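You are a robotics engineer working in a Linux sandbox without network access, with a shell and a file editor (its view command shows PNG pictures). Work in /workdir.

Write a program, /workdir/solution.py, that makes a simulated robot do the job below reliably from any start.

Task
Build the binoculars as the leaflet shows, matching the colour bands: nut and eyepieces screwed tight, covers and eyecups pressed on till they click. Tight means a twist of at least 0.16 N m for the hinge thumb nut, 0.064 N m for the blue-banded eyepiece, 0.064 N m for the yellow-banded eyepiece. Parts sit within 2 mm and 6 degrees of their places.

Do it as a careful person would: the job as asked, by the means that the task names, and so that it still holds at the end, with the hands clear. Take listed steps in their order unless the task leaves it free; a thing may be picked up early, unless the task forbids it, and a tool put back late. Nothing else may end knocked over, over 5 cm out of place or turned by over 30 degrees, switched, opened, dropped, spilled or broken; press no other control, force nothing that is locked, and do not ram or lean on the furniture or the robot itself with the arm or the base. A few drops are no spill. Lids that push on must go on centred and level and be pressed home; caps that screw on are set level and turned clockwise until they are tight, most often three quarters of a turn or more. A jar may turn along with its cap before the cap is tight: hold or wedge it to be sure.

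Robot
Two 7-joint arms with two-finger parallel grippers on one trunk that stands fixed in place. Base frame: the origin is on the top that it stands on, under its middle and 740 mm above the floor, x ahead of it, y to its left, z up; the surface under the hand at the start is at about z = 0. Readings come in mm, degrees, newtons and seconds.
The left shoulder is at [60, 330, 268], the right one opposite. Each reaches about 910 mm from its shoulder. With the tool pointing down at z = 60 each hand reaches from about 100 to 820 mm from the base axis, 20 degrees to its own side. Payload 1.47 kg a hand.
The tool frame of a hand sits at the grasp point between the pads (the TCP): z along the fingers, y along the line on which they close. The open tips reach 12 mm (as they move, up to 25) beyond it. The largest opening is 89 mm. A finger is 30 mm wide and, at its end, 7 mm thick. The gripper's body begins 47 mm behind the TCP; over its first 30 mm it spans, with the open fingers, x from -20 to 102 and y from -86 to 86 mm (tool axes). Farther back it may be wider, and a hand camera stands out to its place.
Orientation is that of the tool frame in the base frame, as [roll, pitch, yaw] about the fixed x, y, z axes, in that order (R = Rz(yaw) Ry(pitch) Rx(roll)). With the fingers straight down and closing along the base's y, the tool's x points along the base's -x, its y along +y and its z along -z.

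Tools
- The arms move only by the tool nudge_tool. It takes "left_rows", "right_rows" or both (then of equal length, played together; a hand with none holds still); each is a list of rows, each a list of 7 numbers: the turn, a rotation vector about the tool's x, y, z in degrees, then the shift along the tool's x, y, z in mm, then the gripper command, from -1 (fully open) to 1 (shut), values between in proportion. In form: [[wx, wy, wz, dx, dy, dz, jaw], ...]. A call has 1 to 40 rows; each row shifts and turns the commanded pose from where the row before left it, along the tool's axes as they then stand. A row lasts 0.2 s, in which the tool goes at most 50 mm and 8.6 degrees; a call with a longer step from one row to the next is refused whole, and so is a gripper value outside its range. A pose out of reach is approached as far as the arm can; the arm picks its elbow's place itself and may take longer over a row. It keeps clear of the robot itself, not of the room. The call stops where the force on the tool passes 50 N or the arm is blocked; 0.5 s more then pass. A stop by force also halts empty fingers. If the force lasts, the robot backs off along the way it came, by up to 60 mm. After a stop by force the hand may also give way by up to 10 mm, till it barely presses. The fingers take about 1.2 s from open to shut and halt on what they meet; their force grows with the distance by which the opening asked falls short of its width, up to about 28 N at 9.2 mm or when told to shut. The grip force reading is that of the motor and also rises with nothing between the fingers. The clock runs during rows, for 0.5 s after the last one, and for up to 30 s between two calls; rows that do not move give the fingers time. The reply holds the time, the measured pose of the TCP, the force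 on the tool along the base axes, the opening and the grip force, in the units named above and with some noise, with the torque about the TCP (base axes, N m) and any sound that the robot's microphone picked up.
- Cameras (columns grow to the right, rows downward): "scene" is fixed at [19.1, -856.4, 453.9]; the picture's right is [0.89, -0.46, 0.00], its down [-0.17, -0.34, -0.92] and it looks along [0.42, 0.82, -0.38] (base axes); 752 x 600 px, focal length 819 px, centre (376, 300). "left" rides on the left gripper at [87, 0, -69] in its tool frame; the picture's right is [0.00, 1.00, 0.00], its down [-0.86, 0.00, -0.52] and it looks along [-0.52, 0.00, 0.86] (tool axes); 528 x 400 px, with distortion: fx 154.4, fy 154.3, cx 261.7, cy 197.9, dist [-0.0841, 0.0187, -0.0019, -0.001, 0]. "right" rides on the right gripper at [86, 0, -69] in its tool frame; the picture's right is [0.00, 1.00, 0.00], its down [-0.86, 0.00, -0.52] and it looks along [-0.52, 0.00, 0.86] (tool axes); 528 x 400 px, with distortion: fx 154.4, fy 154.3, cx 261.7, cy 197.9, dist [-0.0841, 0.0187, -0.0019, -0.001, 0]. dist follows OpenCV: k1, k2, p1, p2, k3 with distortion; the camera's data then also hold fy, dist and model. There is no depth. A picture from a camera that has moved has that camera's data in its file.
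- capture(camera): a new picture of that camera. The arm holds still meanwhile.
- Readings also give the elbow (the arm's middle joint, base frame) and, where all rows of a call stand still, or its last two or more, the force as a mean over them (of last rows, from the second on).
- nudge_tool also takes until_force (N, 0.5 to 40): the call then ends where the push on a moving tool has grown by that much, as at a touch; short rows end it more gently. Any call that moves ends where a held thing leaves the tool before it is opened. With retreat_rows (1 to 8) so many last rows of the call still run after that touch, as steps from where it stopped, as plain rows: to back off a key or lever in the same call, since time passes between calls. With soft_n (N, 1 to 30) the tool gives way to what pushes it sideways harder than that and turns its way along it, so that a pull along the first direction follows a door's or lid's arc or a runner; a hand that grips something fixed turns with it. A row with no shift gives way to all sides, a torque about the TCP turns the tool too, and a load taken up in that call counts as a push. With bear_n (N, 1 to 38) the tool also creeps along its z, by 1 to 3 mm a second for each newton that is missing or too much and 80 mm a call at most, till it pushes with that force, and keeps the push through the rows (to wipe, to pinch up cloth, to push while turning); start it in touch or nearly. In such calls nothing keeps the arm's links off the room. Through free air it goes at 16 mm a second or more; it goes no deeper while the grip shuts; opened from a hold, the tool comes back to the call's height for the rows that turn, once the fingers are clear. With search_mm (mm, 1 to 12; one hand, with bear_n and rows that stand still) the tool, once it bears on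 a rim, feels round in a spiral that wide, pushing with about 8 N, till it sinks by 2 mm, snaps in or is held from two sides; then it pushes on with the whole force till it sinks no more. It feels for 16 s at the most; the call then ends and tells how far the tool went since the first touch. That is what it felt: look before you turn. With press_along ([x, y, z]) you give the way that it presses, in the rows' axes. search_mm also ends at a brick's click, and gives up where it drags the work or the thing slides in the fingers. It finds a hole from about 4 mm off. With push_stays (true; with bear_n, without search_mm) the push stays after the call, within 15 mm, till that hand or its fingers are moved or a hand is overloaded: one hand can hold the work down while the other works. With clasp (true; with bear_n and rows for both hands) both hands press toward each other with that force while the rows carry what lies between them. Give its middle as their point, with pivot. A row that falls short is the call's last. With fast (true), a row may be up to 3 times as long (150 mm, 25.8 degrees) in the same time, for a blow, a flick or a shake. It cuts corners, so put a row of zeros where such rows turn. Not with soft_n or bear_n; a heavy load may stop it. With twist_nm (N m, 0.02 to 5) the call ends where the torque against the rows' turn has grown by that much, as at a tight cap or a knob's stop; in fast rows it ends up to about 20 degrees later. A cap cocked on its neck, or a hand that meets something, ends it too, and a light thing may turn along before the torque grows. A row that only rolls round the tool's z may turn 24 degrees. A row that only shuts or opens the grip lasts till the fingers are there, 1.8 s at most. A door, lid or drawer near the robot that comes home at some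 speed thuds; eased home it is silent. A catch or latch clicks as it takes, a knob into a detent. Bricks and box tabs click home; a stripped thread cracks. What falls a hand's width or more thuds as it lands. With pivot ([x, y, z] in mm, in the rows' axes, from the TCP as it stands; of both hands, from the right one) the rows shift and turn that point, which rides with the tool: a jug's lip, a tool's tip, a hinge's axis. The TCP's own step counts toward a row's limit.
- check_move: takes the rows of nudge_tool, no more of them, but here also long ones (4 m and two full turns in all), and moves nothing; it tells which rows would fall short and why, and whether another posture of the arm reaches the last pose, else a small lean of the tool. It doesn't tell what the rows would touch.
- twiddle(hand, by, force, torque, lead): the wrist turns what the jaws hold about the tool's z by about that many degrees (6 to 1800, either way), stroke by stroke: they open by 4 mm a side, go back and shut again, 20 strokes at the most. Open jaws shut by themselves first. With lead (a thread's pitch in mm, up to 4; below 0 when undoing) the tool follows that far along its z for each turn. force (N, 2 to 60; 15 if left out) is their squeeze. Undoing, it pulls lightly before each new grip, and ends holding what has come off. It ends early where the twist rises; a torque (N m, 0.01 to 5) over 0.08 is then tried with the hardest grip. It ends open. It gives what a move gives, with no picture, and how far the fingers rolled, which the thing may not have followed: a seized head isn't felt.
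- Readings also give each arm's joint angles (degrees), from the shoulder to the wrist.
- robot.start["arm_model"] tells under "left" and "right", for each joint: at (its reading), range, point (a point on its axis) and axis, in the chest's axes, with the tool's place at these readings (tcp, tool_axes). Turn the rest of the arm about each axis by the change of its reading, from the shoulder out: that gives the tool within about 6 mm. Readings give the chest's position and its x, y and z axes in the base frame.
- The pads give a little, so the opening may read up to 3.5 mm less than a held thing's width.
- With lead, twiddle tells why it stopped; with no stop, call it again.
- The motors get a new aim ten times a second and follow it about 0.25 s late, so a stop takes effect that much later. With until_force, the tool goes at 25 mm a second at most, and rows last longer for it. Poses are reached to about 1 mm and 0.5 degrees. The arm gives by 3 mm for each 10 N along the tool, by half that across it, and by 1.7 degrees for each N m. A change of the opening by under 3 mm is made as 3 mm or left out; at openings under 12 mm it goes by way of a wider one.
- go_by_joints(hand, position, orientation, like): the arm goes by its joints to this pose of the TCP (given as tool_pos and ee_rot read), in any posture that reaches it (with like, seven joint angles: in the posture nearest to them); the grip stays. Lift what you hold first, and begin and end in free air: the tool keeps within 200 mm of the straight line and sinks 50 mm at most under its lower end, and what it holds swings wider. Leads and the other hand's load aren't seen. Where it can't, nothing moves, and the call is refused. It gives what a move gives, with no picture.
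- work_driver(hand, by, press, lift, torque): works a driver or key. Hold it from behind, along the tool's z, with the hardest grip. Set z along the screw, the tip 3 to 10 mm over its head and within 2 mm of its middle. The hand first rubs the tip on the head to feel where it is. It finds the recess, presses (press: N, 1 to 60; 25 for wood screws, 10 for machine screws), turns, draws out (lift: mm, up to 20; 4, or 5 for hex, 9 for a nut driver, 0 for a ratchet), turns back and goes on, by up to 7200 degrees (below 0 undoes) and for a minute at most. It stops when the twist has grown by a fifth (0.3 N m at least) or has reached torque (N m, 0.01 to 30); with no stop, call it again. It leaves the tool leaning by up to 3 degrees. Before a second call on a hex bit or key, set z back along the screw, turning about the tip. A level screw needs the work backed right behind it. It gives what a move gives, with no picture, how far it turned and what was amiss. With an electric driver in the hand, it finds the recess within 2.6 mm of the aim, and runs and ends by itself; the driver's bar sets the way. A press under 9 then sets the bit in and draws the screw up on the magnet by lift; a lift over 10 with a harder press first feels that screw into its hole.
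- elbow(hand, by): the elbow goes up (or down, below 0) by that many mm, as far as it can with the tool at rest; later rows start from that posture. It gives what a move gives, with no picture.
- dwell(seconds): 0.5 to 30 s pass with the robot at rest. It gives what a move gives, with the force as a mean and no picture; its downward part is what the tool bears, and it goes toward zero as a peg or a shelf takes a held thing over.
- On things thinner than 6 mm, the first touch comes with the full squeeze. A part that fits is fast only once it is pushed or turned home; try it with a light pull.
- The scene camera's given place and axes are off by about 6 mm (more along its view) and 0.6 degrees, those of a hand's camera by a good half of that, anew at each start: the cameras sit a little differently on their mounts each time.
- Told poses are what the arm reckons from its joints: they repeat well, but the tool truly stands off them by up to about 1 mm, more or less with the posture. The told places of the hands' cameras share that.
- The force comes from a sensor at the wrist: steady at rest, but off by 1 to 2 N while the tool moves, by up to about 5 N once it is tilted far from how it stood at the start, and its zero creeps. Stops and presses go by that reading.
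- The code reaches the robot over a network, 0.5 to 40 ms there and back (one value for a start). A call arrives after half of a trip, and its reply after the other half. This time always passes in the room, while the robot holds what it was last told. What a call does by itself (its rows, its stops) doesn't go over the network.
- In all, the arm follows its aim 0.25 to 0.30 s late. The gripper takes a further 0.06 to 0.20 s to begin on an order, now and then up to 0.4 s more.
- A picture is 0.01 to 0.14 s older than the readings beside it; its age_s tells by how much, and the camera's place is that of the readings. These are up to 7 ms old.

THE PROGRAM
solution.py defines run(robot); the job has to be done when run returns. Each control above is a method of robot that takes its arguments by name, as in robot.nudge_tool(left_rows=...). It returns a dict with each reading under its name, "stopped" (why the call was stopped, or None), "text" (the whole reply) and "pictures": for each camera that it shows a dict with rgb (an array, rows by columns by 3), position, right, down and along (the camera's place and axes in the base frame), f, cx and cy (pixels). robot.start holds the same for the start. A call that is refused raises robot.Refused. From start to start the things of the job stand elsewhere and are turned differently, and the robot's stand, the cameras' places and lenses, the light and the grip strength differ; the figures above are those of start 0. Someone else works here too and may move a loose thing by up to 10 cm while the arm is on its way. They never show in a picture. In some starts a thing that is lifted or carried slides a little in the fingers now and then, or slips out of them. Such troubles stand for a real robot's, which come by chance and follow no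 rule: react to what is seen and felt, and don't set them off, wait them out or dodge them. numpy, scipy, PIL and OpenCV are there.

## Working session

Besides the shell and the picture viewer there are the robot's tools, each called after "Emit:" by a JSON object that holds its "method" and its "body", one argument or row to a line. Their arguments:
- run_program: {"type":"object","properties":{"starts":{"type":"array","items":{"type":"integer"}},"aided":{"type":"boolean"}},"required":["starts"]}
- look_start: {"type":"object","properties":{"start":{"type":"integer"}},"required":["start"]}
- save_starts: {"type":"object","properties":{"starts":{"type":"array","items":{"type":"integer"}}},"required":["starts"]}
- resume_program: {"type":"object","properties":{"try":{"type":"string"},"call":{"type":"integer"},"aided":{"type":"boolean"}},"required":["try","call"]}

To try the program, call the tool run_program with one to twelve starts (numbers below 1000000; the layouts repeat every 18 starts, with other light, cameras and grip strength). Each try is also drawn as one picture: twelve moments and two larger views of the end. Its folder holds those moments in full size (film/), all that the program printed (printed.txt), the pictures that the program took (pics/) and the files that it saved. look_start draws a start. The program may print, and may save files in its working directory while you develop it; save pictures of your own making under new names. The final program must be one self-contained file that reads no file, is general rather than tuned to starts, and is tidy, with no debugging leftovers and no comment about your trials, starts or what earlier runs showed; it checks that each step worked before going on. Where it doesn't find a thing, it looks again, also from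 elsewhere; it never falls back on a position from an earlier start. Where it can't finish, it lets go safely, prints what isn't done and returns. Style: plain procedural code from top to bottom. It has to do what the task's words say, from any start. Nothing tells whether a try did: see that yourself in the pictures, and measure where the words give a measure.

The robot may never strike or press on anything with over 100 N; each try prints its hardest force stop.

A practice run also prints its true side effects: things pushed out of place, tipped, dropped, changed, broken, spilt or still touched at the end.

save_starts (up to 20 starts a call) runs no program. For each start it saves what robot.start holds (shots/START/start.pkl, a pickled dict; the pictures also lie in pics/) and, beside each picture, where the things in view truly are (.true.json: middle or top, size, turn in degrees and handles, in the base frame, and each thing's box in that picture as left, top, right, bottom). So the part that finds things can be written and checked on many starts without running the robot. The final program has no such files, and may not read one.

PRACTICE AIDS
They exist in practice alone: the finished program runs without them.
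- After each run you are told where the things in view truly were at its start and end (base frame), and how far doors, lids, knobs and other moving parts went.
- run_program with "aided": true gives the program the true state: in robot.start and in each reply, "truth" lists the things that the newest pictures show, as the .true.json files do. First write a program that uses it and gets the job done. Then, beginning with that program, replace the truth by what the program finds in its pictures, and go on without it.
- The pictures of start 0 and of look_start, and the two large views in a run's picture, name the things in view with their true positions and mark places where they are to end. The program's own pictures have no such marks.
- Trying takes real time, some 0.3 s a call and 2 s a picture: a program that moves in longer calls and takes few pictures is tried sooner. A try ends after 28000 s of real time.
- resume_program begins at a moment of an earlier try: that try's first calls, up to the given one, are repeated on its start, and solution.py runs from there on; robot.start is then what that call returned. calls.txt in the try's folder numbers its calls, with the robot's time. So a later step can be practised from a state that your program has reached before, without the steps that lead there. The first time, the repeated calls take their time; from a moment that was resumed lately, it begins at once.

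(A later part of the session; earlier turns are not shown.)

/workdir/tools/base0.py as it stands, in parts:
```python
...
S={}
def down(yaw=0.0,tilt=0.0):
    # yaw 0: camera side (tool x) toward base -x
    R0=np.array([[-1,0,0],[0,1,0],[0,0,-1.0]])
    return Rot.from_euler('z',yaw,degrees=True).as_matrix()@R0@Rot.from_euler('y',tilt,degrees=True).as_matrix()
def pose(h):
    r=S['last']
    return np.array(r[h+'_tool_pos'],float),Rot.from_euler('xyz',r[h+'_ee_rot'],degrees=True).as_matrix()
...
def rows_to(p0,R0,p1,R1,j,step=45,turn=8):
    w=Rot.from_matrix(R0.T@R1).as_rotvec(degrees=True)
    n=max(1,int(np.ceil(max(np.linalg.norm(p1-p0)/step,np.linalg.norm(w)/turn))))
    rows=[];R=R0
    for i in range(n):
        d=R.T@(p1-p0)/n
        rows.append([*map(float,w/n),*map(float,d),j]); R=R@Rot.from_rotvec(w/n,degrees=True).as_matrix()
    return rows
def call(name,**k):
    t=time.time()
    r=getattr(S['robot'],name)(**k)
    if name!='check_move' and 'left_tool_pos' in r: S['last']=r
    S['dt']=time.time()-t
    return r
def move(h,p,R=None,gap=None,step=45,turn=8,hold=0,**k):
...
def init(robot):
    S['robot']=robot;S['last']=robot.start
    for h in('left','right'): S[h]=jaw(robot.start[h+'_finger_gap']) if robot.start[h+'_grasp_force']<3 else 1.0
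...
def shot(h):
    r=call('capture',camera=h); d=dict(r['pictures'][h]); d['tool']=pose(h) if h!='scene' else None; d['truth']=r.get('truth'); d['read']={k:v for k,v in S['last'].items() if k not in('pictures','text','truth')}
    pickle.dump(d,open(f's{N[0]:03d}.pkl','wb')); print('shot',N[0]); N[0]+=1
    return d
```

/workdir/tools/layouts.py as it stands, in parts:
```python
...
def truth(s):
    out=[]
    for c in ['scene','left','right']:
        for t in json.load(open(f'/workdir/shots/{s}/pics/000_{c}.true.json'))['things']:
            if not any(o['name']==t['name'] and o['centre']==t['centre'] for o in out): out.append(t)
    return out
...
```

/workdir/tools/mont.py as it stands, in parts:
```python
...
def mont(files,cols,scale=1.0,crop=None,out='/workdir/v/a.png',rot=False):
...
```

View /workdir/v/a.png

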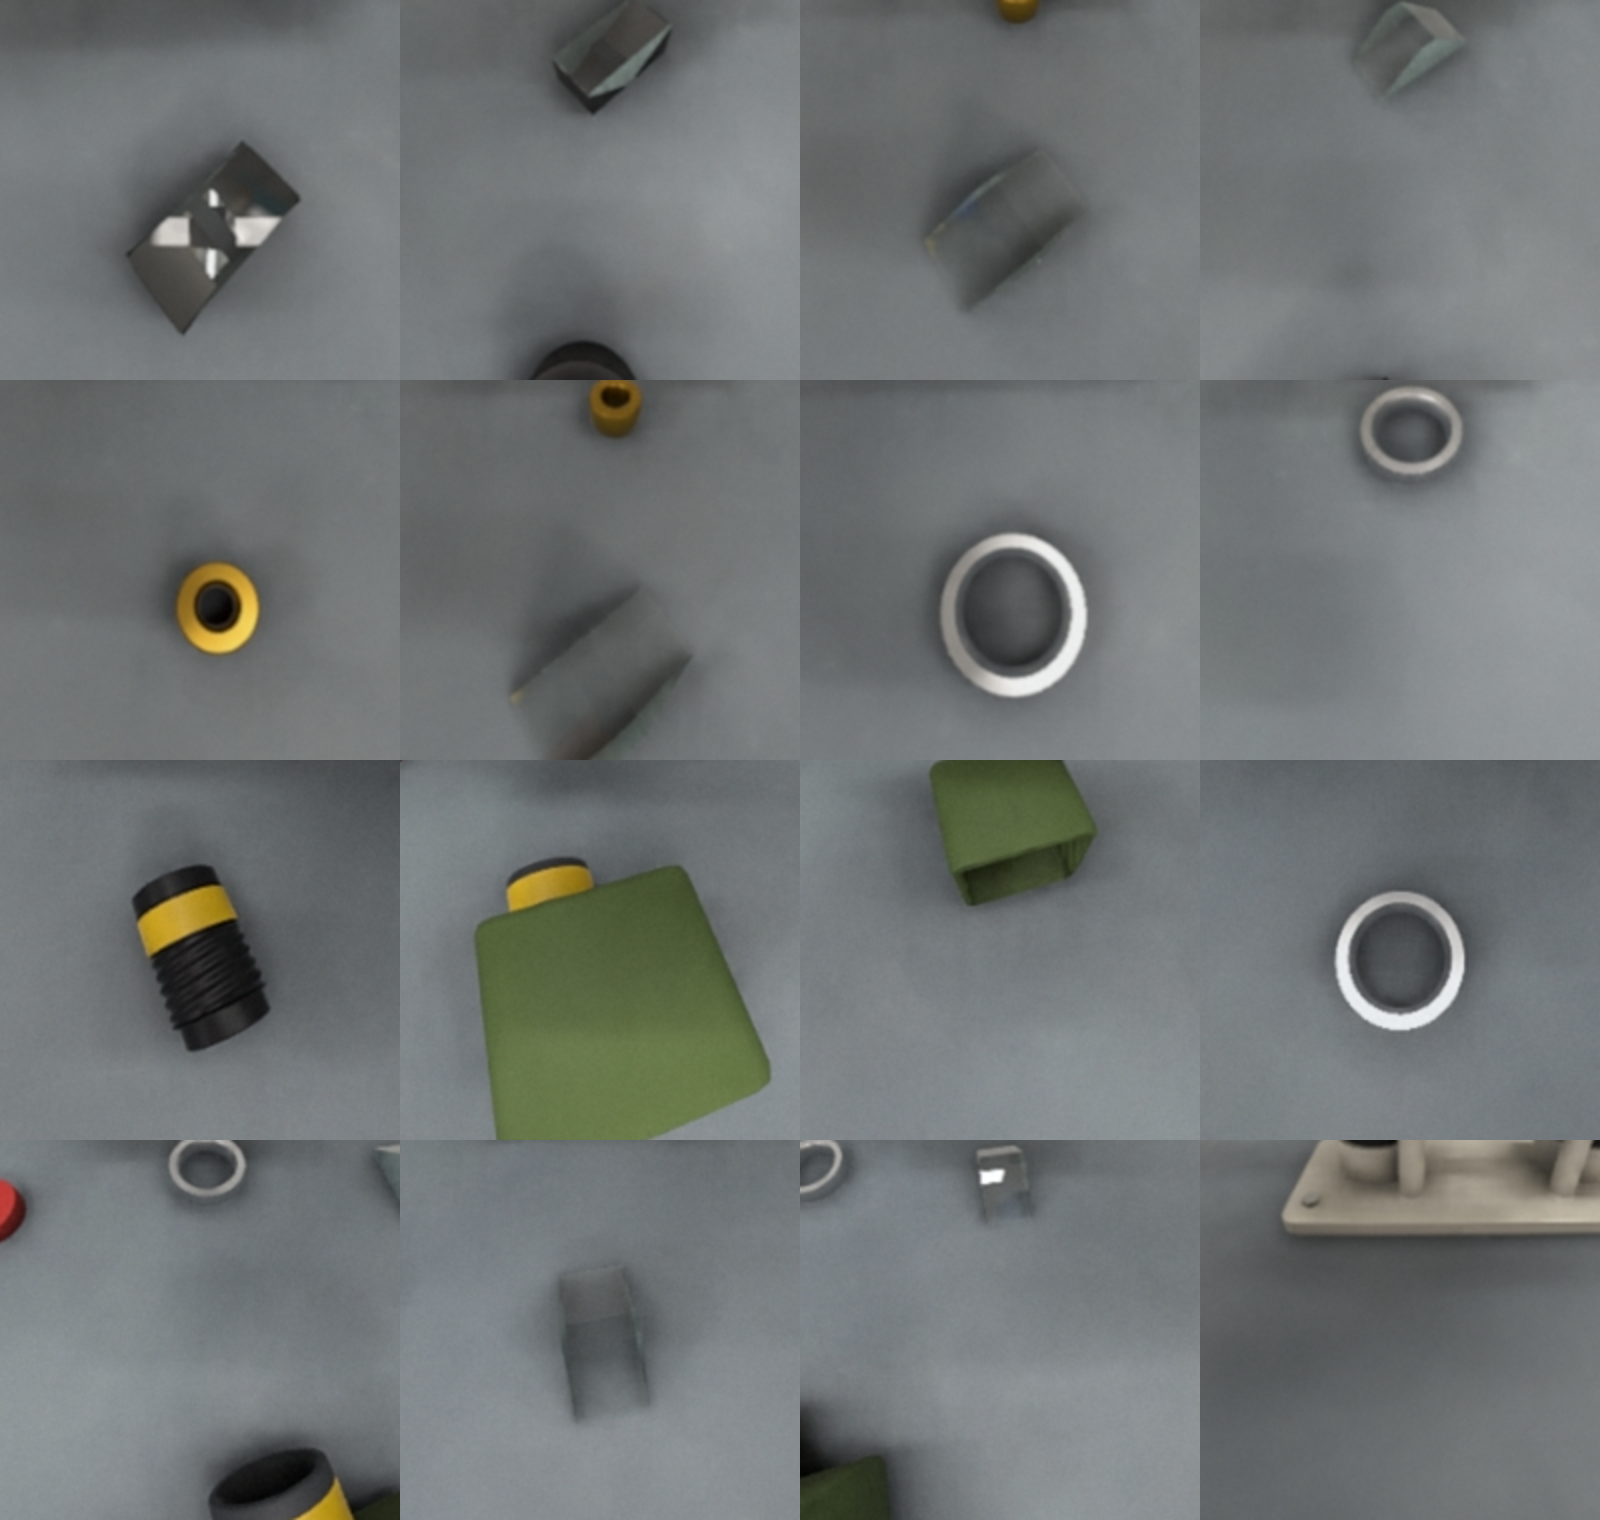

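```bash
cd /workdir; cat > tools/kin.py <<'E'
import numpy as np,pickle
from scipy.spatial.transform import Rotation as Rot
def rod(a,t):
    K=np.array([[0,-a[2],a[1]],[a[2],0,-a[0]],[-a[1],a[0],0]]); return np.eye(3)+np.sin(t)*K+(1-np.cos(t))*K@K
def fk(m,q):
    R=np.eye(3);t=np.array([0,0,268.]);P=[];A=[]
    for i in range(7):
        a=np.array(m['axis'][i]);a/=np.linalg.norm(a);p=np.array(m['point'][i])
        P.append(R@p+t);A.append(R@a)
        Q=rod(a,np.radians(q[i]-m['at'][i])); t=t+R@(p-Q@p); R=R@Q
    return R@np.array(m['tcp'])+t,R@np.array(m['tool_axes']).T,np.array(P),np.array(A)
E
python3 - <<'E'
import sys; sys.path.insert(0,'tools')
from kin import *; from layouts import truth
np.set_printoptions(precision=2,suppress=True,linewidth=160)
st=pickle.load(open('shots/0/start.pkl','rb'))
for h in('left','right'):
    p,R,P,A=fk(st['arm_model'][h],np.zeros(7)); print(p,R.ravel()); print(np.c_[P,A])
for k in (0,5,8,17,25,26,31):
    d=pickle.load(open(f'runs/004_start0/s{k:03d}.pkl','rb')); r=d['read'];h='left' if k<26 else 'right'
    p,R,P,A=fk(st['arm_model'][h],r[h+'_joint angles']); print(k,p-d['tool'][0],Rot.from_matrix(R.T@d['tool'][1]).as_rotvec(degrees=True))
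L=[]
for s in range(18):
    for t in truth(s):
        c=np.array(t['centre'][:2]); dl=np.linalg.norm(c-[60,330]); dr=np.linalg.norm(c-[60,-330])
        if t['centre'][2]<30 and (min(dl,dr)<200 or np.linalg.norm(c)<140): L.append((round(min(dl,dr)),round(max(dl,dr)),round(np.linalg.norm(c)),s,t['name'],c))
for l in sorted(L,key=lambda l:l[0]): print(l)
E
```

```text
[ -41.15  330.03 1150.33] [-1. -0. -0.  0. -1.  0. -0.  0.  1.]
[[  60.    330.    268.      0.      0.     -1.  ]
 [  60.    330.    268.      0.      1.      0.  ]
 [  60.    329.99  561.06    0.      0.     -1.  ]
 [ 112.49  329.92  561.06    0.      1.      0.  ]
 [  34.92  330.    903.53    0.     -0.     -1.  ]
 [  34.92  330.    903.53    0.      1.     -0.  ]
 [ -41.09  330.02 1000.53    0.     -0.     -1.  ]]
[ -41.01 -330.   1150.33] [-1.  0.  0. -0. -1. -0.  0. -0.  1.]
[[  60.   -330.    268.      0.      0.      1.  ]
 [  60.   -330.    268.      0.      1.      0.  ]
 [  60.   -329.99  561.03    0.     -0.      1.  ]
 [ 112.5  -330.    561.     -0.      1.      0.  ]
 [  34.92 -330.04  903.52   -0.     -0.      1.  ]
 [  34.92 -330.04  903.52   -0.      1.      0.  ]
 [ -41.04 -330.01 1000.53    0.     -0.      1.  ]]
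0 [ 0.19 -0.01  0.48] [-0.01  0.05  0.04]
5 [ 0.41 -0.01  0.15] [-0.03  0.02 -0.05]
8 [-0.04  0.31 -0.52] [-0.   -0.07 -0.07]
17 [ 0.32  0.39 -0.1 ] [ 0.03 -0.02  0.02]
25 [ 0.08 -0.09  0.02] [-0.    0.06  0.  ]
26 [-0.13 -0.16 -0.19] [-0.03 -0.04 -0.04]
31 [ 0.11 -0.66  0.11] [-0.02  0.03  0.  ]
(94, 587, 279, 15, 'dioptre ring', array([115., 254.]))
(115, 685, 386, 3, 'blue-banded eyepiece', array([174., 345.]))
(116, 611, 317, 4, 'dioptre ring', array([161., 273.]))
(124, 652, 359, 1, 'dioptre ring', array([ 182., -310.]))
(127, 540, 231, 16, 'blue-banded prism cover', array([ 99., 209.]))
(130, 708, 411, 16, 'blue-banded eyepiece', array([185., 367.]))
(135, 536, 231, 0, 'rubber eyecup', array([108., 204.]))
(135, 674, 383, 9, 'red hinge ring', array([ 195., -330.]))
(136, 592, 305, 16, 'hinge collar', array([171., 252.]))
(138, 637, 351, 6, 'yellow-banded prism cover', array([ 193., -293.]))
(140, 617, 332, 9, 'blue-banded prism cover', array([188., 274.]))
(141, 572, 284, 7, 'blue-banded eyepiece', array([163., 233.]))
(143, 700, 409, 7, 'blue-banded prism cover', array([201., 356.]))
(144, 592, 308, 10, 'dioptre ring', array([180., 250.]))
(146, 605, 322, 12, 'bare prism', array([189., 261.]))
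(151, 625, 344, 16, 'yellow-banded prism cover', array([ 202., -279.]))
(154, 521, 222, 7, 'yellow-banded eyepiece', array([ 119., -188.]))
(155, 506, 192, 6, 'blue-banded prism cover', array([ 76., 176.]))
(163, 565, 287, 0, 'yellow-banded eyepiece', array([ 182., -222.]))
(164, 499, 171, 7, 'bare prism', array([  33., -168.]))
(170, 688, 408, 1, 'mounted prism', array([230., 337.]))
(171, 671, 394, 11, 'red hinge ring', array([ 231., -319.]))
(175, 662, 388, 4, 'bare prism', array([234., 309.]))
(175, 500, 205, 8, 'bare prism', array([121., 166.]))
(175, 583, 312, 9, 'yellow-banded eyepiece', array([ 206., -234.]))
(176, 544, 270, 12, 'yellow-banded prism cover', array([ 180., -201.]))
(181, 503, 217, 8, 'yellow-banded prism cover', array([ 138., -167.]))
(184, 626, 358, 4, 'hinge thumb nut', array([ 234., -271.]))
(184, 498, 211, 10, 'hinge thumb nut', array([ 135., -162.]))
(185, 720, 439, 8, 'hinge collar', array([241., 367.]))
(185, 506, 225, 14, 'rubber eyecup', array([149., 168.]))
(186, 494, 207, 7, 'rubber eyecup', array([133., 159.]))
(186, 488, 195, 15, 'red hinge ring', array([120., 154.]))
(195, 697, 424, 0, 'dioptre ring', array([255., 339.]))
(197, 777, 486, 5, 'yellow-banded prism cover', array([ 231., -428.]))
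(266, 396, 107, 6, 'rubber eyecup', array([ 85., -65.]))
(269, 403, 139, 12, 'mounted prism', array([121.,  68.]))
(276, 393, 128, 12, 'dioptre ring', array([114., -59.]))
(279, 388, 119, 10, 'mounted prism', array([106.,  55.]))
(287, 380, 120, 9, 'bare prism', array([110., -47.]))
(304, 360, 100, 7, 'bare prism', array([96., 28.]))
(317, 351, 114, 8, 'mounted prism', array([113.,  17.]))
(325, 341, 103, 15, 'mounted prism', array([103.,  -8.]))
```

View /workdir/runs/004_start0/film.png

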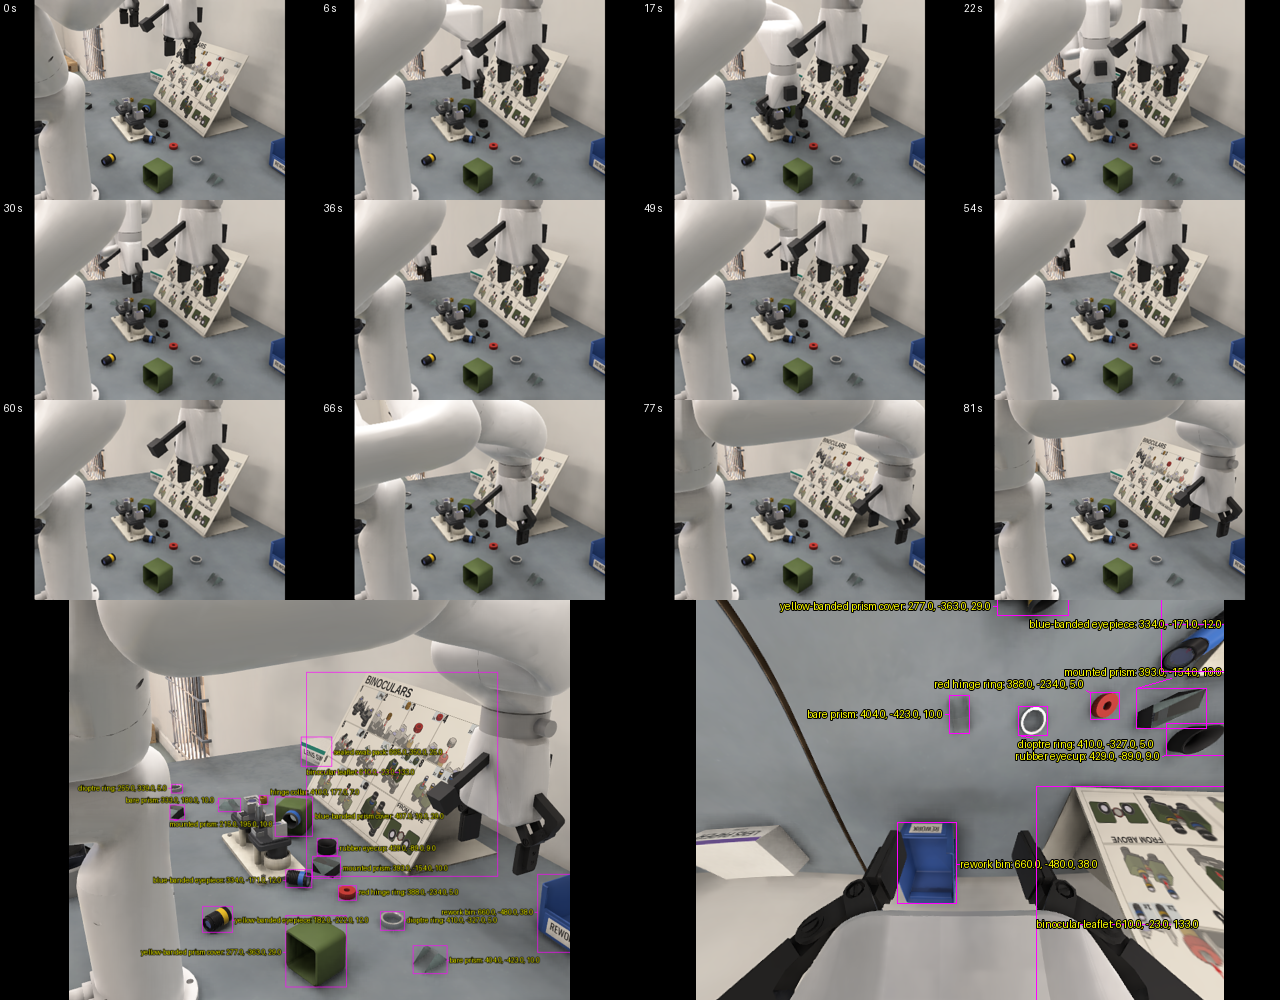

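```bash
cd /workdir; cat > tools/ik.py <<'E'
SIDE={'left':1.0,'right':-1.0}
LOW=np.array([-175,-116,-175,-3,-175,-95,-175.]); HIGH=np.array([175,118,175,181,175,178,175.])
def unit(v): return v/np.maximum(np.linalg.norm(v,axis=-1,keepdims=True),1e-9)
def dot(a,b): return (a*b).sum(-1)
def angle_about(a,b,axis): return np.degrees(np.arctan2(dot(np.cross(a,b),axis),dot(a,b)))
def postures(hand,p,R,step=3.0):
    """All joint sets that put the tool at (p,R), over a sweep of the last joint."""
    s=-SIDE[hand]
    q7=np.tile(np.arange(-171,171.1,step),4); n=len(q7)//4
    fold=np.repeat([1,1,-1,-1],n); flip=np.repeat([1,-1,1,-1],n)
    a=np.radians(s*q7)[:,None]; z=R[:,2]
    x6=-(np.cos(a)*R[:,0]-np.sin(a)*R[:,1]); y6=np.cross(z,x6)
    shoulder=np.array([60,330*SIDE[hand],268.]); wrist=p-246.8*z+76*x6
    d=np.linalg.norm(wrist-shoulder,axis=1); e=(wrist-shoulder)/d[:,None]
    l1,l2=np.hypot(293,52.5),np.hypot(342.5,77.5)
    c=(d*d-l1*l1-l2*l2)/(2*l1*l2); ok=abs(c)<1
    q4=np.arccos(np.clip(c,-1,1))+np.arctan2(52.5,293)+np.arctan2(77.5,342.5)
    along=(342.5+293*np.cos(q4)+52.5*np.sin(q4))/d
    ex,ez=dot(e,x6),dot(e,z); c=along/np.maximum(np.hypot(ex,ez),1e-9); ok&=abs(c)<1
    t=np.arctan2(ex,ez)+fold*np.arccos(np.clip(c,-1,1))
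    z4=np.cos(t)[:,None]*z+np.sin(t)[:,None]*x6
    across=-77.5-293*np.sin(q4)+52.5*np.cos(q4)
    x4=unit(e-dot(e,z4)[:,None]*z4)*np.sign(across)[:,None]; y4=np.cross(z4,x4)
    z3=np.cos(q4)[:,None]*z4-np.sin(q4)[:,None]*x4
    up=np.array([0,0,1.]); y2=unit(np.cross(up,z3))*flip[:,None]
    q=np.c_[s*angle_about(np.array([0,1.,0]),y2,up),angle_about(up,z3,y2),s*angle_about(y2,y4,z3),np.degrees(q4),s*angle_about(y4,y6,z4),angle_about(z4,z,y6),q7]
    return q[ok&np.all((q>LOW+3)&(q<HIGH-3),axis=1)]
E
python3 - <<'E'
import sys; sys.path.insert(0,'tools')
from kin import *
exec(open('tools/ik.py').read())
np.set_printoptions(precision=1,suppress=True,linewidth=160)
st=pickle.load(open('shots/0/start.pkl','rb'))
for h in('left','right'):
    p,R,P,A=fk(st['arm_model'][h],st['arm_model'][h]['at'])
    Q=postures(h,p,R); print(len(Q), st['arm_model'][h]['at'], Q[np.argmin(abs(Q-st['arm_model'][h]['at']).sum(1))])
    E=[np.r_[np.linalg.norm(fk(st['arm_model'][h],q)[0]-p),np.abs(fk(st['arm_model'][h],q)[1]-R).max()*57] for q in Q]; print(np.max(E,0))
E
```

```text
99 [48.32, -15.72, -10.08, 113.0, -2.75, 82.5, -140.94] [  48.   -15.7   -9.8  113.    -2.7   82.5 -141. ]
[0.2 0. ]
178 [72.14, -45.58, -42.54, 130.76, -28.97, 86.65, -138.75] [  73.3  -46.3  -43.1  130.7  -29.7   87.2 -138. ]
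[0.2 0. ]
```

```bash
cd /workdir; cat >> tools/base0.py <<'E'
def best_posture(h,p,R):
    Q=postures(h,np.array(p,float),R)
    if not len(Q): return None
    c=(Q[:,2]/60)**2+(Q[:,4]/60)**2+(np.maximum(abs(Q[:,6])-130,0)/15)**2
    return Q[np.argmin(c)]
def goj(h,p,R):
    q=best_posture(h,p,R)
    try: r=call('go_by_joints',hand=h,position=[float(v) for v in p],orientation=[float(v) for v in Rot.from_matrix(R).as_euler('xyz',degrees=True)],**({'like':[float(v) for v in q]} if q is not None else {}))
    except S['robot'].Refused as e:
        print('refused',p,e); return None
    p1,R1=pose(h)
    if S.get('v'): print('goj',np.round(p),np.round(q) if q is not None else None,r[h+'_joint angles'],np.round(p1-p,1),r['stopped'],r['clock'],round(S['dt'],1))
    return r
E
cat > e1.py <<'E'
def run(robot):
    init(robot); S['v']=1
    B=np.array([316,0.])
    move('right',[250,-520,280])
    for h,sg in(('left',1),('right',-1)):
        for yaw,c in [(0,(0,0,210)),(0,(-40,30,190)),(0,(0,-30,180)),(90,(0,0,210)),(90,(0,30,180)),(180,(0,0,210)),(180,(30,30,185)),(270,(0,0,210)),(270,(0,-30,180)),(135,(-20,0,240))]:
            R=down(sg*yaw); goj(h,np.array([B[0]+c[0],B[1]+sg*c[1],c[2]])-R@[87,0,-69.],R); shot(h)
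        if h=='left':
            R=down(90); p=np.array([300,50,150.]); move(h,p,R)
            for i in range(4): move(h,p,R)
            for d in (0.3,0.3,0.3,-0.3,-0.3,1,-1):
                r=call('nudge_tool',left_rows=[[0,0,0,d,0,0,-1]]); print(d,r['left_tool_pos'],r['left_ee_rot'],r['clock'],S['dt'])
            r=call('dwell',seconds=2); print(r['left_tool_pos'])
            p0,R0=pose(h)
            for tgt in ([103,-8,12],[115,254,12],[174,345,12]):
                r=call('check_move',left_rows=rows_to(p0,R0,np.array(tgt,float),R0,-1,step=100)); print({k:v for k,v in r.items() if k!='truth'})
        goj(h,[250,sg*520,280],down(sg*60))
E
cat tools/base0.py tools/ik.py e1.py > solution.py
```

```text
(no output)
```

Emit:
{"method": "run_program", "body": {
  "starts": [1]
}}

```text
start 1: the program ran to its end; ended at 61 s after 59 calls; force stops 0; side effects: none; picture: runs/005_start1/film.png
truly, at the start (base frame, mm): hinge collar middle [411.0, 106.0, 7.0], turned -173.0 degrees; red hinge ring middle [243.0, -137.0, 5.0], turned -106.0 degrees; mounted prism middle [230.0, 337.0, 10.0], turned 45.0 degrees; bare prism middle [339.0, 224.0, 10.0], turned 158.0 degrees; dioptre ring middle [451.0, 231.0, 5.0], turned 139.0 degrees; mounted prism middle [169.0, 34.0, 10.0], turned -142.0 degrees; bare prism middle [488.0, -193.0, 10.0], turned -122.0 degrees; dioptre ring middle [182.0, -310.0, 5.0], turned 130.0 degrees; hinge thumb nut middle [297.0, -174.0, 7.0], turned 153.0 degrees; blue-banded prism cover middle [449.0, 393.0, 29.0], turned 72.0 degrees; blue-banded eyepiece middle [232.0, 123.0, 12.0], turned 79.0 degrees; rubber eyecup middle [405.0, -119.0, 9.0], turned -32.0 degrees; yellow-banded prism cover middle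 [365.0, -356.0, 29.0], turned 43.0 degrees; yellow-banded eyepiece middle [174.0, -132.0, 12.0], turned -62.0 degrees; rubber eyecup middle [397.0, -37.0, 9.0], turned 160.0 degrees; binocular body middle [316.0, 0.0, 57.0], turned -90.0 degrees
truly, at the end (base frame, mm): hinge collar middle [411.0, 106.0, 7.0], turned -173.0 degrees; red hinge ring middle [243.0, -137.0, 5.0], turned -106.0 degrees; mounted prism middle [230.0, 337.0, 10.0], turned 45.0 degrees; bare prism middle [339.0, 224.0, 10.0], turned 158.0 degrees; dioptre ring middle [451.0, 231.0, 5.0], turned 139.0 degrees; mounted prism middle [169.0, 34.0, 10.0], turned -142.0 degrees; bare prism middle [488.0, -193.0, 10.0], turned -122.0 degrees; dioptre ring middle [182.0, -310.0, 5.0], turned 130.0 degrees; hinge thumb nut middle [297.0, -174.0, 7.0], turned 153.0 degrees; blue-banded prism cover middle [449.0, 393.0, 29.0], turned 72.0 degrees; blue-banded eyepiece middle [232.0, 123.0, 12.0], turned 79.0 degrees; yellow-banded prism cover middle [365.0, -356.0, 29.0], turned 43.0 degrees; yellow-banded eyepiece middle [174.0, -132.0, 12.0], turned -62.0 degrees; rubber eyecup middle [397.0, -37.0, 9.0], turned 160.0 degrees
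 clear posture reaches the last pose from here; it does with the tool turned by [30.0, 0.0, 0.0] degrees about the base axes)', 'left hand would fall short': 'row 3, 4 (row 3: joint 4 at its end (1 is at the shoulder); short by 7.0 mm and 0.0 degrees; no clear posture reaches the last pose from here; it does with the tool turned by [30.0, 0.0, 0.0] degrees about the base axes)', 'pictures': {}}
{'stopped': None, 'text': 'left hand would fall short: row 3, 4 (row 3: joint 4 at its end (1 is at the shoulder); short by 18.0 mm and 0.0 degrees; no clear posture reaches the last pose from here)', 'left hand would fall short': 'row 3, 4 (row 3: joint 4 at its end (1 is at the shoulder); short by 18.0 mm and 0.0 degrees; no clear posture reaches the last pose from here)', 'pictures': {}}
goj [250 520 280] [   9.  -56.  -36.  142.  -29.   89. -132.] [9.2, -56.5, -36.1, 141.9, -29.3, 88.9, -132.2] [-0.3  0.5 -0.3] None 37.1 1.7
goj [403.   0. 141.] [  35.    7.    9.  123.   -1.   49. -135.] [38.7, 7.5, 5.3, 123.1, -1.1, 49.5, -135.2] [0.6 0.1 0.2] None 40.4 2.1
shot 10
goj [363. -30. 121.] [  27.    1.   18.  135.   -0.   44. -135.] [38.7, 0.8, 6.1, 135.1, -0.3, 44.1, -134.9] [-0.3 -0.1  0.2] None 42.2 1.0
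shot 11
goj [403.  30. 111.] [  40.   14.    7.  120.   -2.   46. -132.] [39.7, 14.0, 7.0, 119.9, -2.5, 46.3, -131.7] [0.4 0.3 0.1] None 43.5 0.8
shot 12
goj [316. -87. 141.] [ 49. -15.  -5. 148.  -2.  47. -45.] [47.8, -15.2, -4.2, 148.1, -1.6, 47.1, -45.0] [-0.2  0.2 -0.1] None 46.0 1.5
shot 13
goj [ 316. -117.  111.] [ 37. -15.   2. 154.   1.  41. -51.] [37.0, -15.1, 2.8, 154.0, 1.2, 41.2, -51.0] [ 0.4  0.5 -0.4] None 47.0 0.6
shot 14
goj [229.  -0. 141.] [ 63. -12.  -1. 145.  -0.  47.  63.] [59.6, -11.7, 3.4, 144.9, 0.8, 46.8, 62.3] [-0.2  0.4 -0.1] None 50.0 1.8
shot 15
goj [259. -30. 116.] [ 59. -11.  -3. 149.  -1.  42.  57.] [56.5, -10.6, -0.1, 148.7, 0.0, 42.0, 56.3] [0.1 0.3 0.1] None 50.9 0.6
shot 16
goj [316.  87. 141.] [ 97.  12. -40. 120.  10.  51. 141.] [93.2, 12.1, -36.2, 119.8, 9.2, 51.0, 141.8] [0.3 0.2 0. ] None 53.4 1.6
shot 17
goj [316. 117. 111.] [ 96.  21. -39. 115.  17.  49. 138.] [94.0, 20.8, -36.2, 115.1, 16.1, 49.3, 138.8] [0.2 0.3 0.3] None 54.4 0.6
shot 18
goj [234. -62. 171.] [ 57. -26.  -0. 151.  -0.  54.  12.] [56.3, -25.6, 0.5, 151.3, 0.3, 54.3, 11.7] [ 0.4 -0.4  0.4] None 57.6 2.1
shot 19
goj [ 250 -520  280] [   9.  -56.  -36.  142.  -29.   89. -132.] [9.2, -56.6, -36.0, 141.9, -29.2, 88.9, -132.3] [-0.5  0.   0.1] None 61.2 2.0
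```

```bash
cd /workdir; sed -n '21,36p' runs/005_start1/printed.txt | cut -c1-420
```

```text
shot 9
left to [300.  50. 150.] err [-0.5 -0.2 -0.1] [0.2 0.4 0. ] F [0.1, 0.0, 0.2] gap 88.7 0.1 None t 23.3 []
left to [300.  50. 150.] err [-0.2 -0.2 -0.2] [-0.1 -0.2  0. ] F [-0.1, 0.1, -0.1] gap 88.7 0.1 None t 24.0 []
left to [300.  50. 150.] err [-0.2 -0.3 -0.2] [-0.1 -0.1  0. ] F [0.1, -0.1, 0.0] gap 88.7 0.1 None t 24.8 []
left to [300.  50. 150.] err [0.4 1.  0.8] [-0.1 -0.1  0. ] F [-0.2, 0.2, -0.1] gap 88.7 0.0 None t 25.6 []
left to [300.  50. 150.] err [-0.2 -0.6 -0.4] [0.2 0.3 0. ] F [0.0, -0.3, 0.1] gap 88.7 0.0 None t 26.3 []
0.3 [300.0, 49.4, 149.7] [179.7, 0.1, -90.0] 27.1 0.45508360862731934
0.3 [299.6, 48.6, 149.5] [179.7, 0.1, -90.0] 27.9 0.4567227363586426
0.3 [299.7, 48.6, 149.6] [179.7, 0.1, -90.0] 28.6 0.46434926986694336
-0.3 [299.7, 48.6, 149.6] [179.7, 0.1, -90.0] 29.4 0.6164970397949219
-0.3 [300.0, 49.4, 149.5] [179.7, 0.1, -90.0] 30.1 0.4770071506500244
1 [300.3, 48.2, 149.3] [179.7, 0.2, -90.0] 30.9 0.4561314582824707
-1 [300.0, 49.4, 149.6] [179.7, 0.1, -90.0] 31.7 0.4830813407897949
[299.9, 49.4, 149.4]
{'stopped': None, 'text': "left hand would fall short: row 3 (row 3: the arm would meet the robot's body; short by 22.0 mm and 0.0 degrees; no clear posture reaches the last pose from here)", 'left hand would fall short': "row 3 (row 3: the arm would meet the robot's body; short by 22.0 mm and 0.0 degrees; no clear posture reaches the last pose from here)", 'pictures': {}}
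{'stopped': None, 'text': 'left hand would fall short: row 3, 4 (row 3: joint 4 at its end (1 is at the shoulder); short by 7.0 mm and 0.0 degrees; no clear posture reaches the last pose from here; it does with the tool turned by [30.0, 0.0, 0.0] degrees about the base axes)', 'left hand would fall short': 'row 3, 4 (row 3: joint 4 at its end (1 is at the shoulder); short by 7.0 mm and 0.0 degrees; no clear posture r
```

```bash
cd /workdir; cat > tools/cam.py <<'E'
import numpy as np,cv2,pickle
from scipy.spatial.transform import Rotation as Rot
def load(run,k): return pickle.load(open(f'/workdir/runs/{run}/s{k:03d}.pkl','rb'))
def camera(d,off=np.zeros(6)):
    A=np.array([d['right'],d['down'],d['along']],float); c=np.array(d['position'],float)
    if d.get('tool') is not None:
        c=c+A.T@off[:3]; A=Rot.from_rotvec(off[3:],degrees=True).as_matrix()@A
    return dict(A=A,c=c,f=np.array([d['f'],d.get('fy',d['f'])]),o=np.array([d['cx'],d['cy']]),k=np.array(d.get('dist',np.zeros(5))),rgb=d['rgb'])
def project(C,P):
    q=(np.asarray(P,float)-C['c'])@C['A'].T; z=np.maximum(q[...,2],1e-3); x=q[...,0]/z;y=q[...,1]/z
    r=x*x+y*y;k=C['k']; g=1+k[0]*r+k[1]*r*r
    return np.stack([x*g+2*k[2]*x*y+k[3]*(r+2*x*x),y*g+k[2]*(r+2*y*y)+2*k[3]*x*y],-1)*C['f']+C['o']
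def rays(C,uv):
    K=np.array([[C['f'][0],0,C['o'][0]],[0,C['f'][1],C['o'][1]],[0,0,1]])
    n=cv2.undistortPointsIter(np.asarray(uv,float).reshape(-1,1,2),K,C['k'],None,None,(3,50,1e-9)).reshape(-1,2)
    return np.c_[n,np.ones(len(n))]@C['A']
def onplane(C,uv,z,ax=2):
    d=rays(C,uv); return C['c']+d*((z-C['c'][ax])/d[:,ax:ax+1])
def sample(C,P,interp=cv2.INTER_CUBIC):
    uv=project(C,P).astype(np.float32); return cv2.remap(C['rgb'],uv[...,0],uv[...,1],interp)
def ortho(C,x0,x1,y0,y1,z,res):
    # up = +x, left = +y
    X,Y=np.meshgrid(np.arange(x1,x0,-res),np.arange(y1,y0,-res),indexing='ij')
    return sample(C,np.stack([X,Y,np.full_like(X,z)],-1))
E
python3 - <<'E'
import sys; sys.path.insert(0,'tools')
from cam import *; from mont import mont
from scipy.optimize import least_squares
np.set_printoptions(precision=2,suppress=True,linewidth=160)
def lens_contour(C,P):
    # sub-pixel outline of the blue disc
    uv=project(C,P); im=C['rgb'].astype(np.float32); b=cv2.GaussianBlur(im[...,2]/(im[...,0]+im[...,1]+20),(0,0),1.5)
    u,v=np.round(uv).astype(int); w=b[max(v-14,0):v+15,max(u-14,0):u+15]
    m=w>(w.max()+np.median(w))/2; n,l=cv2.connectedComponents(m.astype(np.uint8)); j=np.unravel_index(w.argmax(),w.shape); yy,xx=np.nonzero(l==l[j])
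    c=np.array([xx.mean()+max(u-14,0),yy.mean()+max(v-14,0)]); c3=onplane(C,c,P[2])[0]
    g=im[...,0]+im[...,1]; out=[]
    for a in np.linspace(0,2*np.pi,32,endpoint=False):
        r=np.arange(4,9.5,.05); Q=c3+np.c_[r*np.cos(a),r*np.sin(a),0*r]; p=project(C,Q).astype(np.float32)
        s=cv2.remap(g,p[None,:,0],p[None,:,1],cv2.INTER_CUBIC)[0]; from scipy.ndimage import gaussian_filter1d as G
        dd=G(s,6,order=1); out.append(p[dd.argmax()])
    return np.array(out)
sets=[('005_start1',range(0,10),(316,0)),('005_start1',range(10,20),(316,0)),('004_start0',[0,1,3,5,6,7,15],(316,-50))]
res=[]
for run,ks,B in sets:
    D=[load(run,k) for k in ks]; obs=[]
    for i,d in enumerate(D):
        C=camera(d)
        for j,sg in enumerate((1,-1)):
            P=np.array([B[0]+13,B[1]+sg*57,97.]); 
            dv=P-C['c']; 
            if np.hypot(*dv[:2])>abs(dv[2])*0.9: continue
            obs.append((i,j,lens_contour(C,P)))
    def f(x):
        o=[]
        for i,j,uv in obs:
            C=camera(D[i],x[:6]); P=onplane(C,uv,x[10]); o.append(np.hypot(*(P[:,:2]-x[6+2*j:8+2*j]).T)-x[11])
        return np.r_[np.concatenate(o),x[3:6]*0.5]
    r=least_squares(f,np.r_[np.zeros(6),B[0]+13,B[1]+57,B[0]+13,B[1]-57,97,7],loss='soft_l1',f_scale=.3)
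    print(r.x,np.median(abs(r.fun)),len(obs)); res.append(r.x)
    for i,j,uv in obs:
        P=onplane(camera(D[i],r.x[:6]),uv,r.x[10]); print(i,j,np.round(P[:,:2].mean(0)-r.x[6+2*j:8+2*j],2),end=' | ')
    print()
pickle.dump(res,open('v/cal.pkl','wb'))
E
```

```text
[  0.93  -8.1    8.31   0.32   0.38  -0.01 326.22  58.51 326.02 -57.04  63.94   7.96] 0.2023063427725571 15
0 0 [-0.19  0.45] | 0 1 [-0.36 -1.12] | 1 0 [ 0.48 -0.17] | 2 1 [ 0.04 -0.58] | 3 0 [ 0.72 -0.02] | 3 1 [1.47 2.64] | 4 0 [ 0.2  -0.27] | 5 0 [2.27 2.54] | 5 1 [ 2.01 -3.61] | 6 0 [0.39 0.37] | 7 0 [ 1.31 -1.97] | 7 1 [0.23 0.06] | 8 1 [ 0.38 -0.66] | 9 0 [0.48 0.02] | 9 1 [ 4.67 -3.99] | 
[  25.18  192.41 -304.39  -26.73   -8.61   -7.67  323.27   19.19  315.73  -18.74  542.64   36.26] 1.3420952811088256 15
0 0 [-12.1   29.09] | 0 1 [-4.46 36.19] | 1 1 [-33.31  14.1 ] | 2 0 [ 1.68 36.37] | 3 0 [ 26.14 -25.25] | 3 1 [32.9 12.8] | 4 1 [ 26.41 -18.96] | 5 0 [  2.32 -35.64] | 5 1 [ 11.25 -31.42] | 6 1 [ 23.59 -38.11] | 7 0 [-34.13 -12.02] | 7 1 [-26.09  25.97] | 8 0 [-30.48  20.17] | 9 0 [36.02  4.26] | 9 1 [ 37.05 -17.99] | Traceback (most recent call last):
  File "<stdin>", line 27, in <module>
  File "<stdin>", line 9, in lens_contour
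    return umr_maximum(a, axis, None, out, keepdims, initial, where)
ValueError: zero-size array to reduction operation maximum which has no identity
```

```bash
cd /workdir; python3 - <<'E'
import sys; sys.path.insert(0,'tools')
from cam import *; from mont import mont
mont([load('005_start1',k)['rgb'] for k in (0,1,3,5,7,9,10,14,16)],3,1.3,(64,0,464,300))
E
```

```text
(no output)
```

View /workdir/v/a.png

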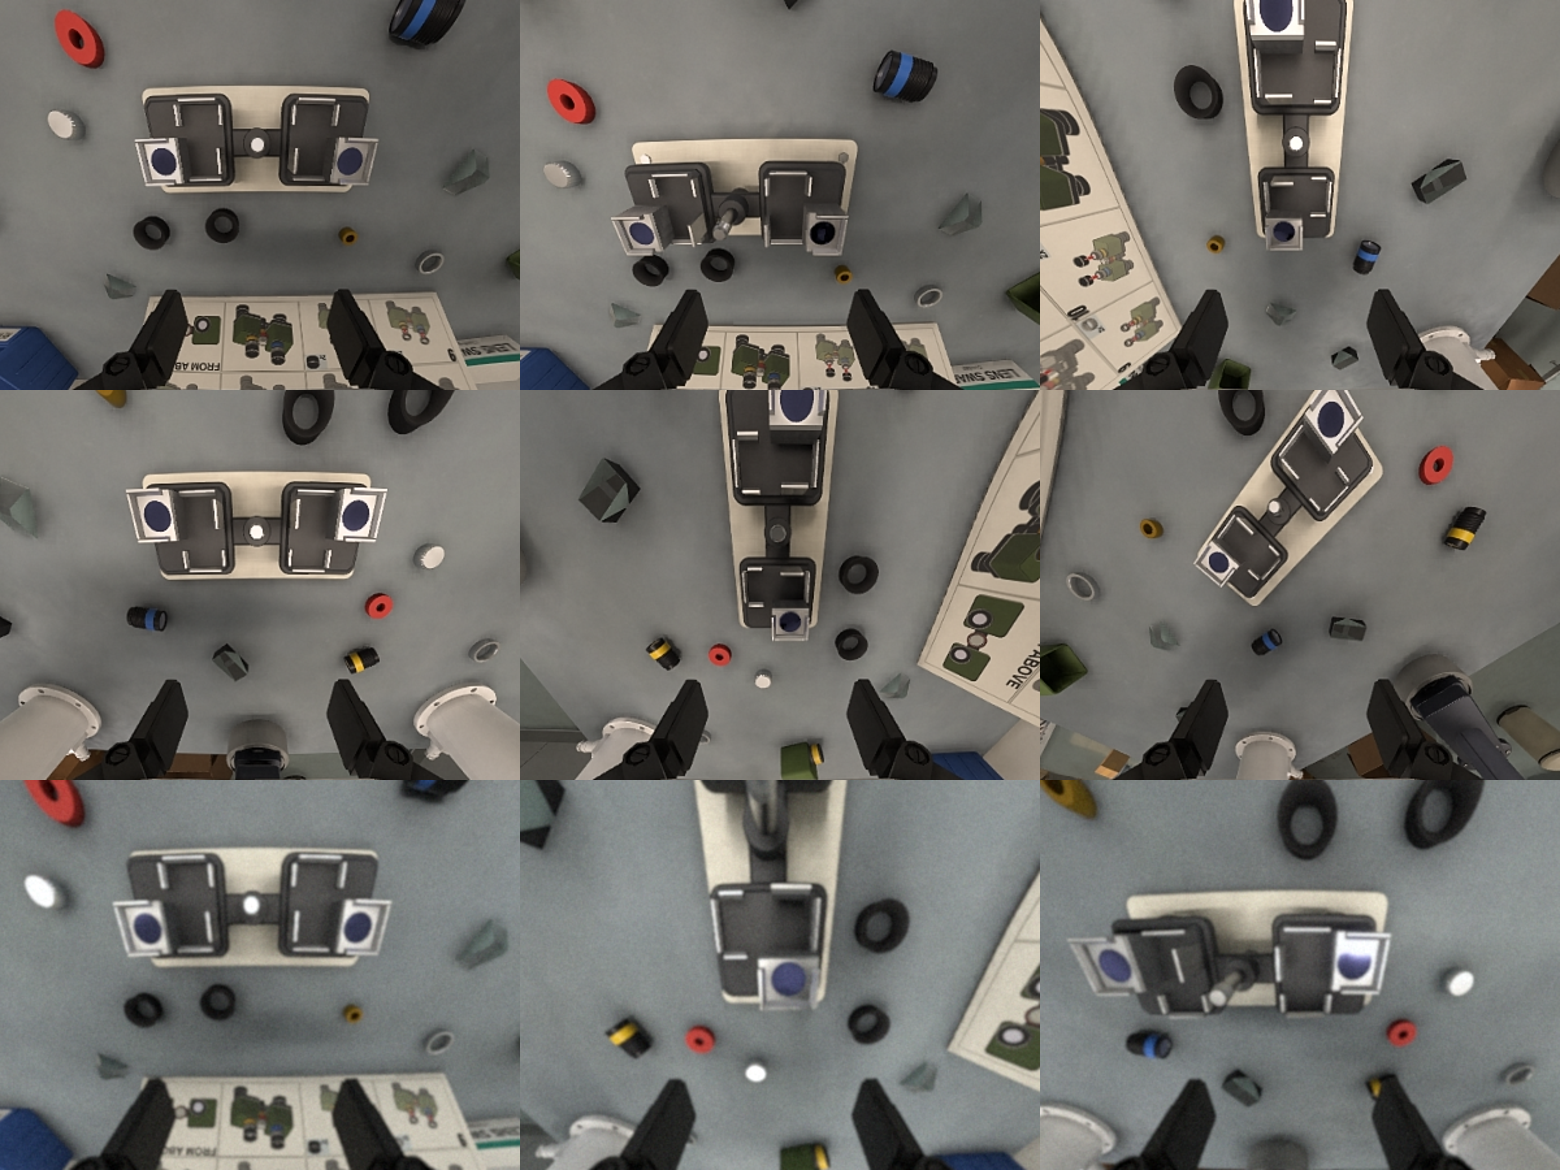

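```bash
cd /workdir; cat > tools/cal1.py <<'E'
import sys; sys.path.insert(0,'/workdir/tools')
from cam import *; from mont import mont
from scipy.optimize import least_squares
from scipy.ndimage import gaussian_filter1d as G
np.set_printoptions(precision=2,suppress=True,linewidth=160)
def contour(C,c3,r0,r1,sign):
    im=C['rgb'].astype(np.float32); g=im[...,0]+im[...,1]; out=[]
    for a in np.linspace(0,2*np.pi,32,endpoint=False):
        r=np.arange(r0,r1,.05); Q=c3+np.c_[r*np.cos(a),r*np.sin(a),0*r]; p=project(C,Q).astype(np.float32)
        s=cv2.remap(g,p[None,:,0],p[None,:,1],cv2.INTER_CUBIC)[0]
        dd=G(s,6,order=1)*sign; out.append(p[dd.argmax()])
    return np.array(out)
def lens_contour(C,P):
    uv=project(C,P); im=C['rgb'].astype(np.float32); b=cv2.GaussianBlur(im[...,2]/(im[...,0]+im[...,1]+20),(0,0),1.5)
    u,v=np.round(uv).astype(int); w=b[max(v-20,0):v+21,max(u-20,0):u+21]
    m=w>(w.max()+np.median(w))/2; n,l=cv2.connectedComponents(m.astype(np.uint8)); j=np.unravel_index(w.argmax(),w.shape); yy,xx=np.nonzero(l==l[j])
    c=np.array([xx.mean()+max(u-20,0),yy.mean()+max(v-20,0)]); c3=onplane(C,c,P[2])[0]
    return contour(C,c3,5,9.5,1)
sets=[('005_start1',range(0,10),(316,0)),('005_start1',range(10,20),(316,0)),('004_start0',[0,1,2,3,4,5,6,7,15,16,17],(316,-50))]
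res=[]
for run,ks,B in sets:
    D=[load(run,k) for k in ks]; x=np.r_[np.zeros(6),B[0]+11,B[1]+57,B[0]+11,B[1]-57,78,7.3]
    for it in range(2):
      obs=[]
      for i,d in enumerate(D):
        C=camera(d,x[:6])
        for j,sg in enumerate((1,-1)):
            P=np.r_[x[6+2*j:8+2*j],x[10]]; dv=P-C['c']; uv=project(C,P)
            if np.hypot(*dv[:2])>abs(dv[2])*0.7 or uv[1]<25: continue
            obs.append((i,j,lens_contour(C,P)))
      def f(x):
        o=[]
        for i,j,uv in obs:
            C=camera(D[i],x[:6]); P=onplane(C,uv,x[10]); o.append(np.hypot(*(P[:,:2]-x[6+2*j:8+2*j]).T)-x[11])
        return np.r_[np.concatenate(o),x[3:6]*0.5,x[:3]*.05]
      r=least_squares(f,x,loss='soft_l1',f_scale=.3); x=r.x
    print(r.x,np.median(abs(r.fun)),len(obs)); res.append(r.x)
    for i,j,uv in obs:
        P=onplane(camera(D[i],r.x[:6]),uv,r.x[10]); print(i,j,np.round(P[:,:2].mean(0)-r.x[6+2*j:8+2*j],2),end=' | ')
    print()
pickle.dump(res,open('/workdir/v/cal.pkl','wb'))
E
python3 tools/cal1.py
```

```text
[  0.78  -3.64   1.47   0.18   0.34  -0.08 326.22  58.49 325.8  -57.01  71.98   7.94] 0.1508772678221364 12
0 0 [ 0.01 -0.14] | 0 1 [-0.05 -0.21] | 1 0 [ 0.39 -0.13] | 2 1 [-0.43  0.43] | 3 0 [ 0.83 -0.09] | 4 0 [-0.3 -0.4] | 5 0 [ 0.22 -0.07] | 5 1 [0.12 0.05] | 6 0 [-0.05  0.13] | 7 1 [0.4  0.13] | 8 1 [-0.56 -0.31] | 9 0 [ 0.14 -0.36] | 
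[  2.04   2.07   3.52   0.16   0.29  -0.56 324.37  56.09 323.32 -57.92  89.17   7.49] 0.1755240504280388 12
0 0 [-0.22 -0.18] | 0 1 [-0.2  -0.19] | 1 1 [0.36 1.14] | 2 0 [-0.23  0.17] | 3 1 [0.1  0.36] | 4 1 [-0.11  0.13] | 5 0 [ 0.07 -0.22] | 5 1 [0.34 0.13] | 6 1 [-0.4   0.27] | 7 0 [0.61 0.21] | 8 0 [-0.2  -0.18] | 9 1 [0.06 0.02] | 
[ -30.3    22.58    5.35    2.71    5.26   -0.83  318.19  -58.65  315.53 -102.01  201.14   29.75] 1.09880150897167 10
0 0 [28.71 -6.27] | 0 1 [28.93 -6.44] | 1 0 [ 21.73 -20.36] | 1 1 [24.55 16.8 ] | 2 0 [22.22 19.84] | 4 1 [ 26.47 -13.19] | 5 1 [-28.55   8.43] | 6 1 [-29.72  -1.48] | 7 1 [-29.47  -1.45] | 8 0 [-24.73 -16.52] | 
```

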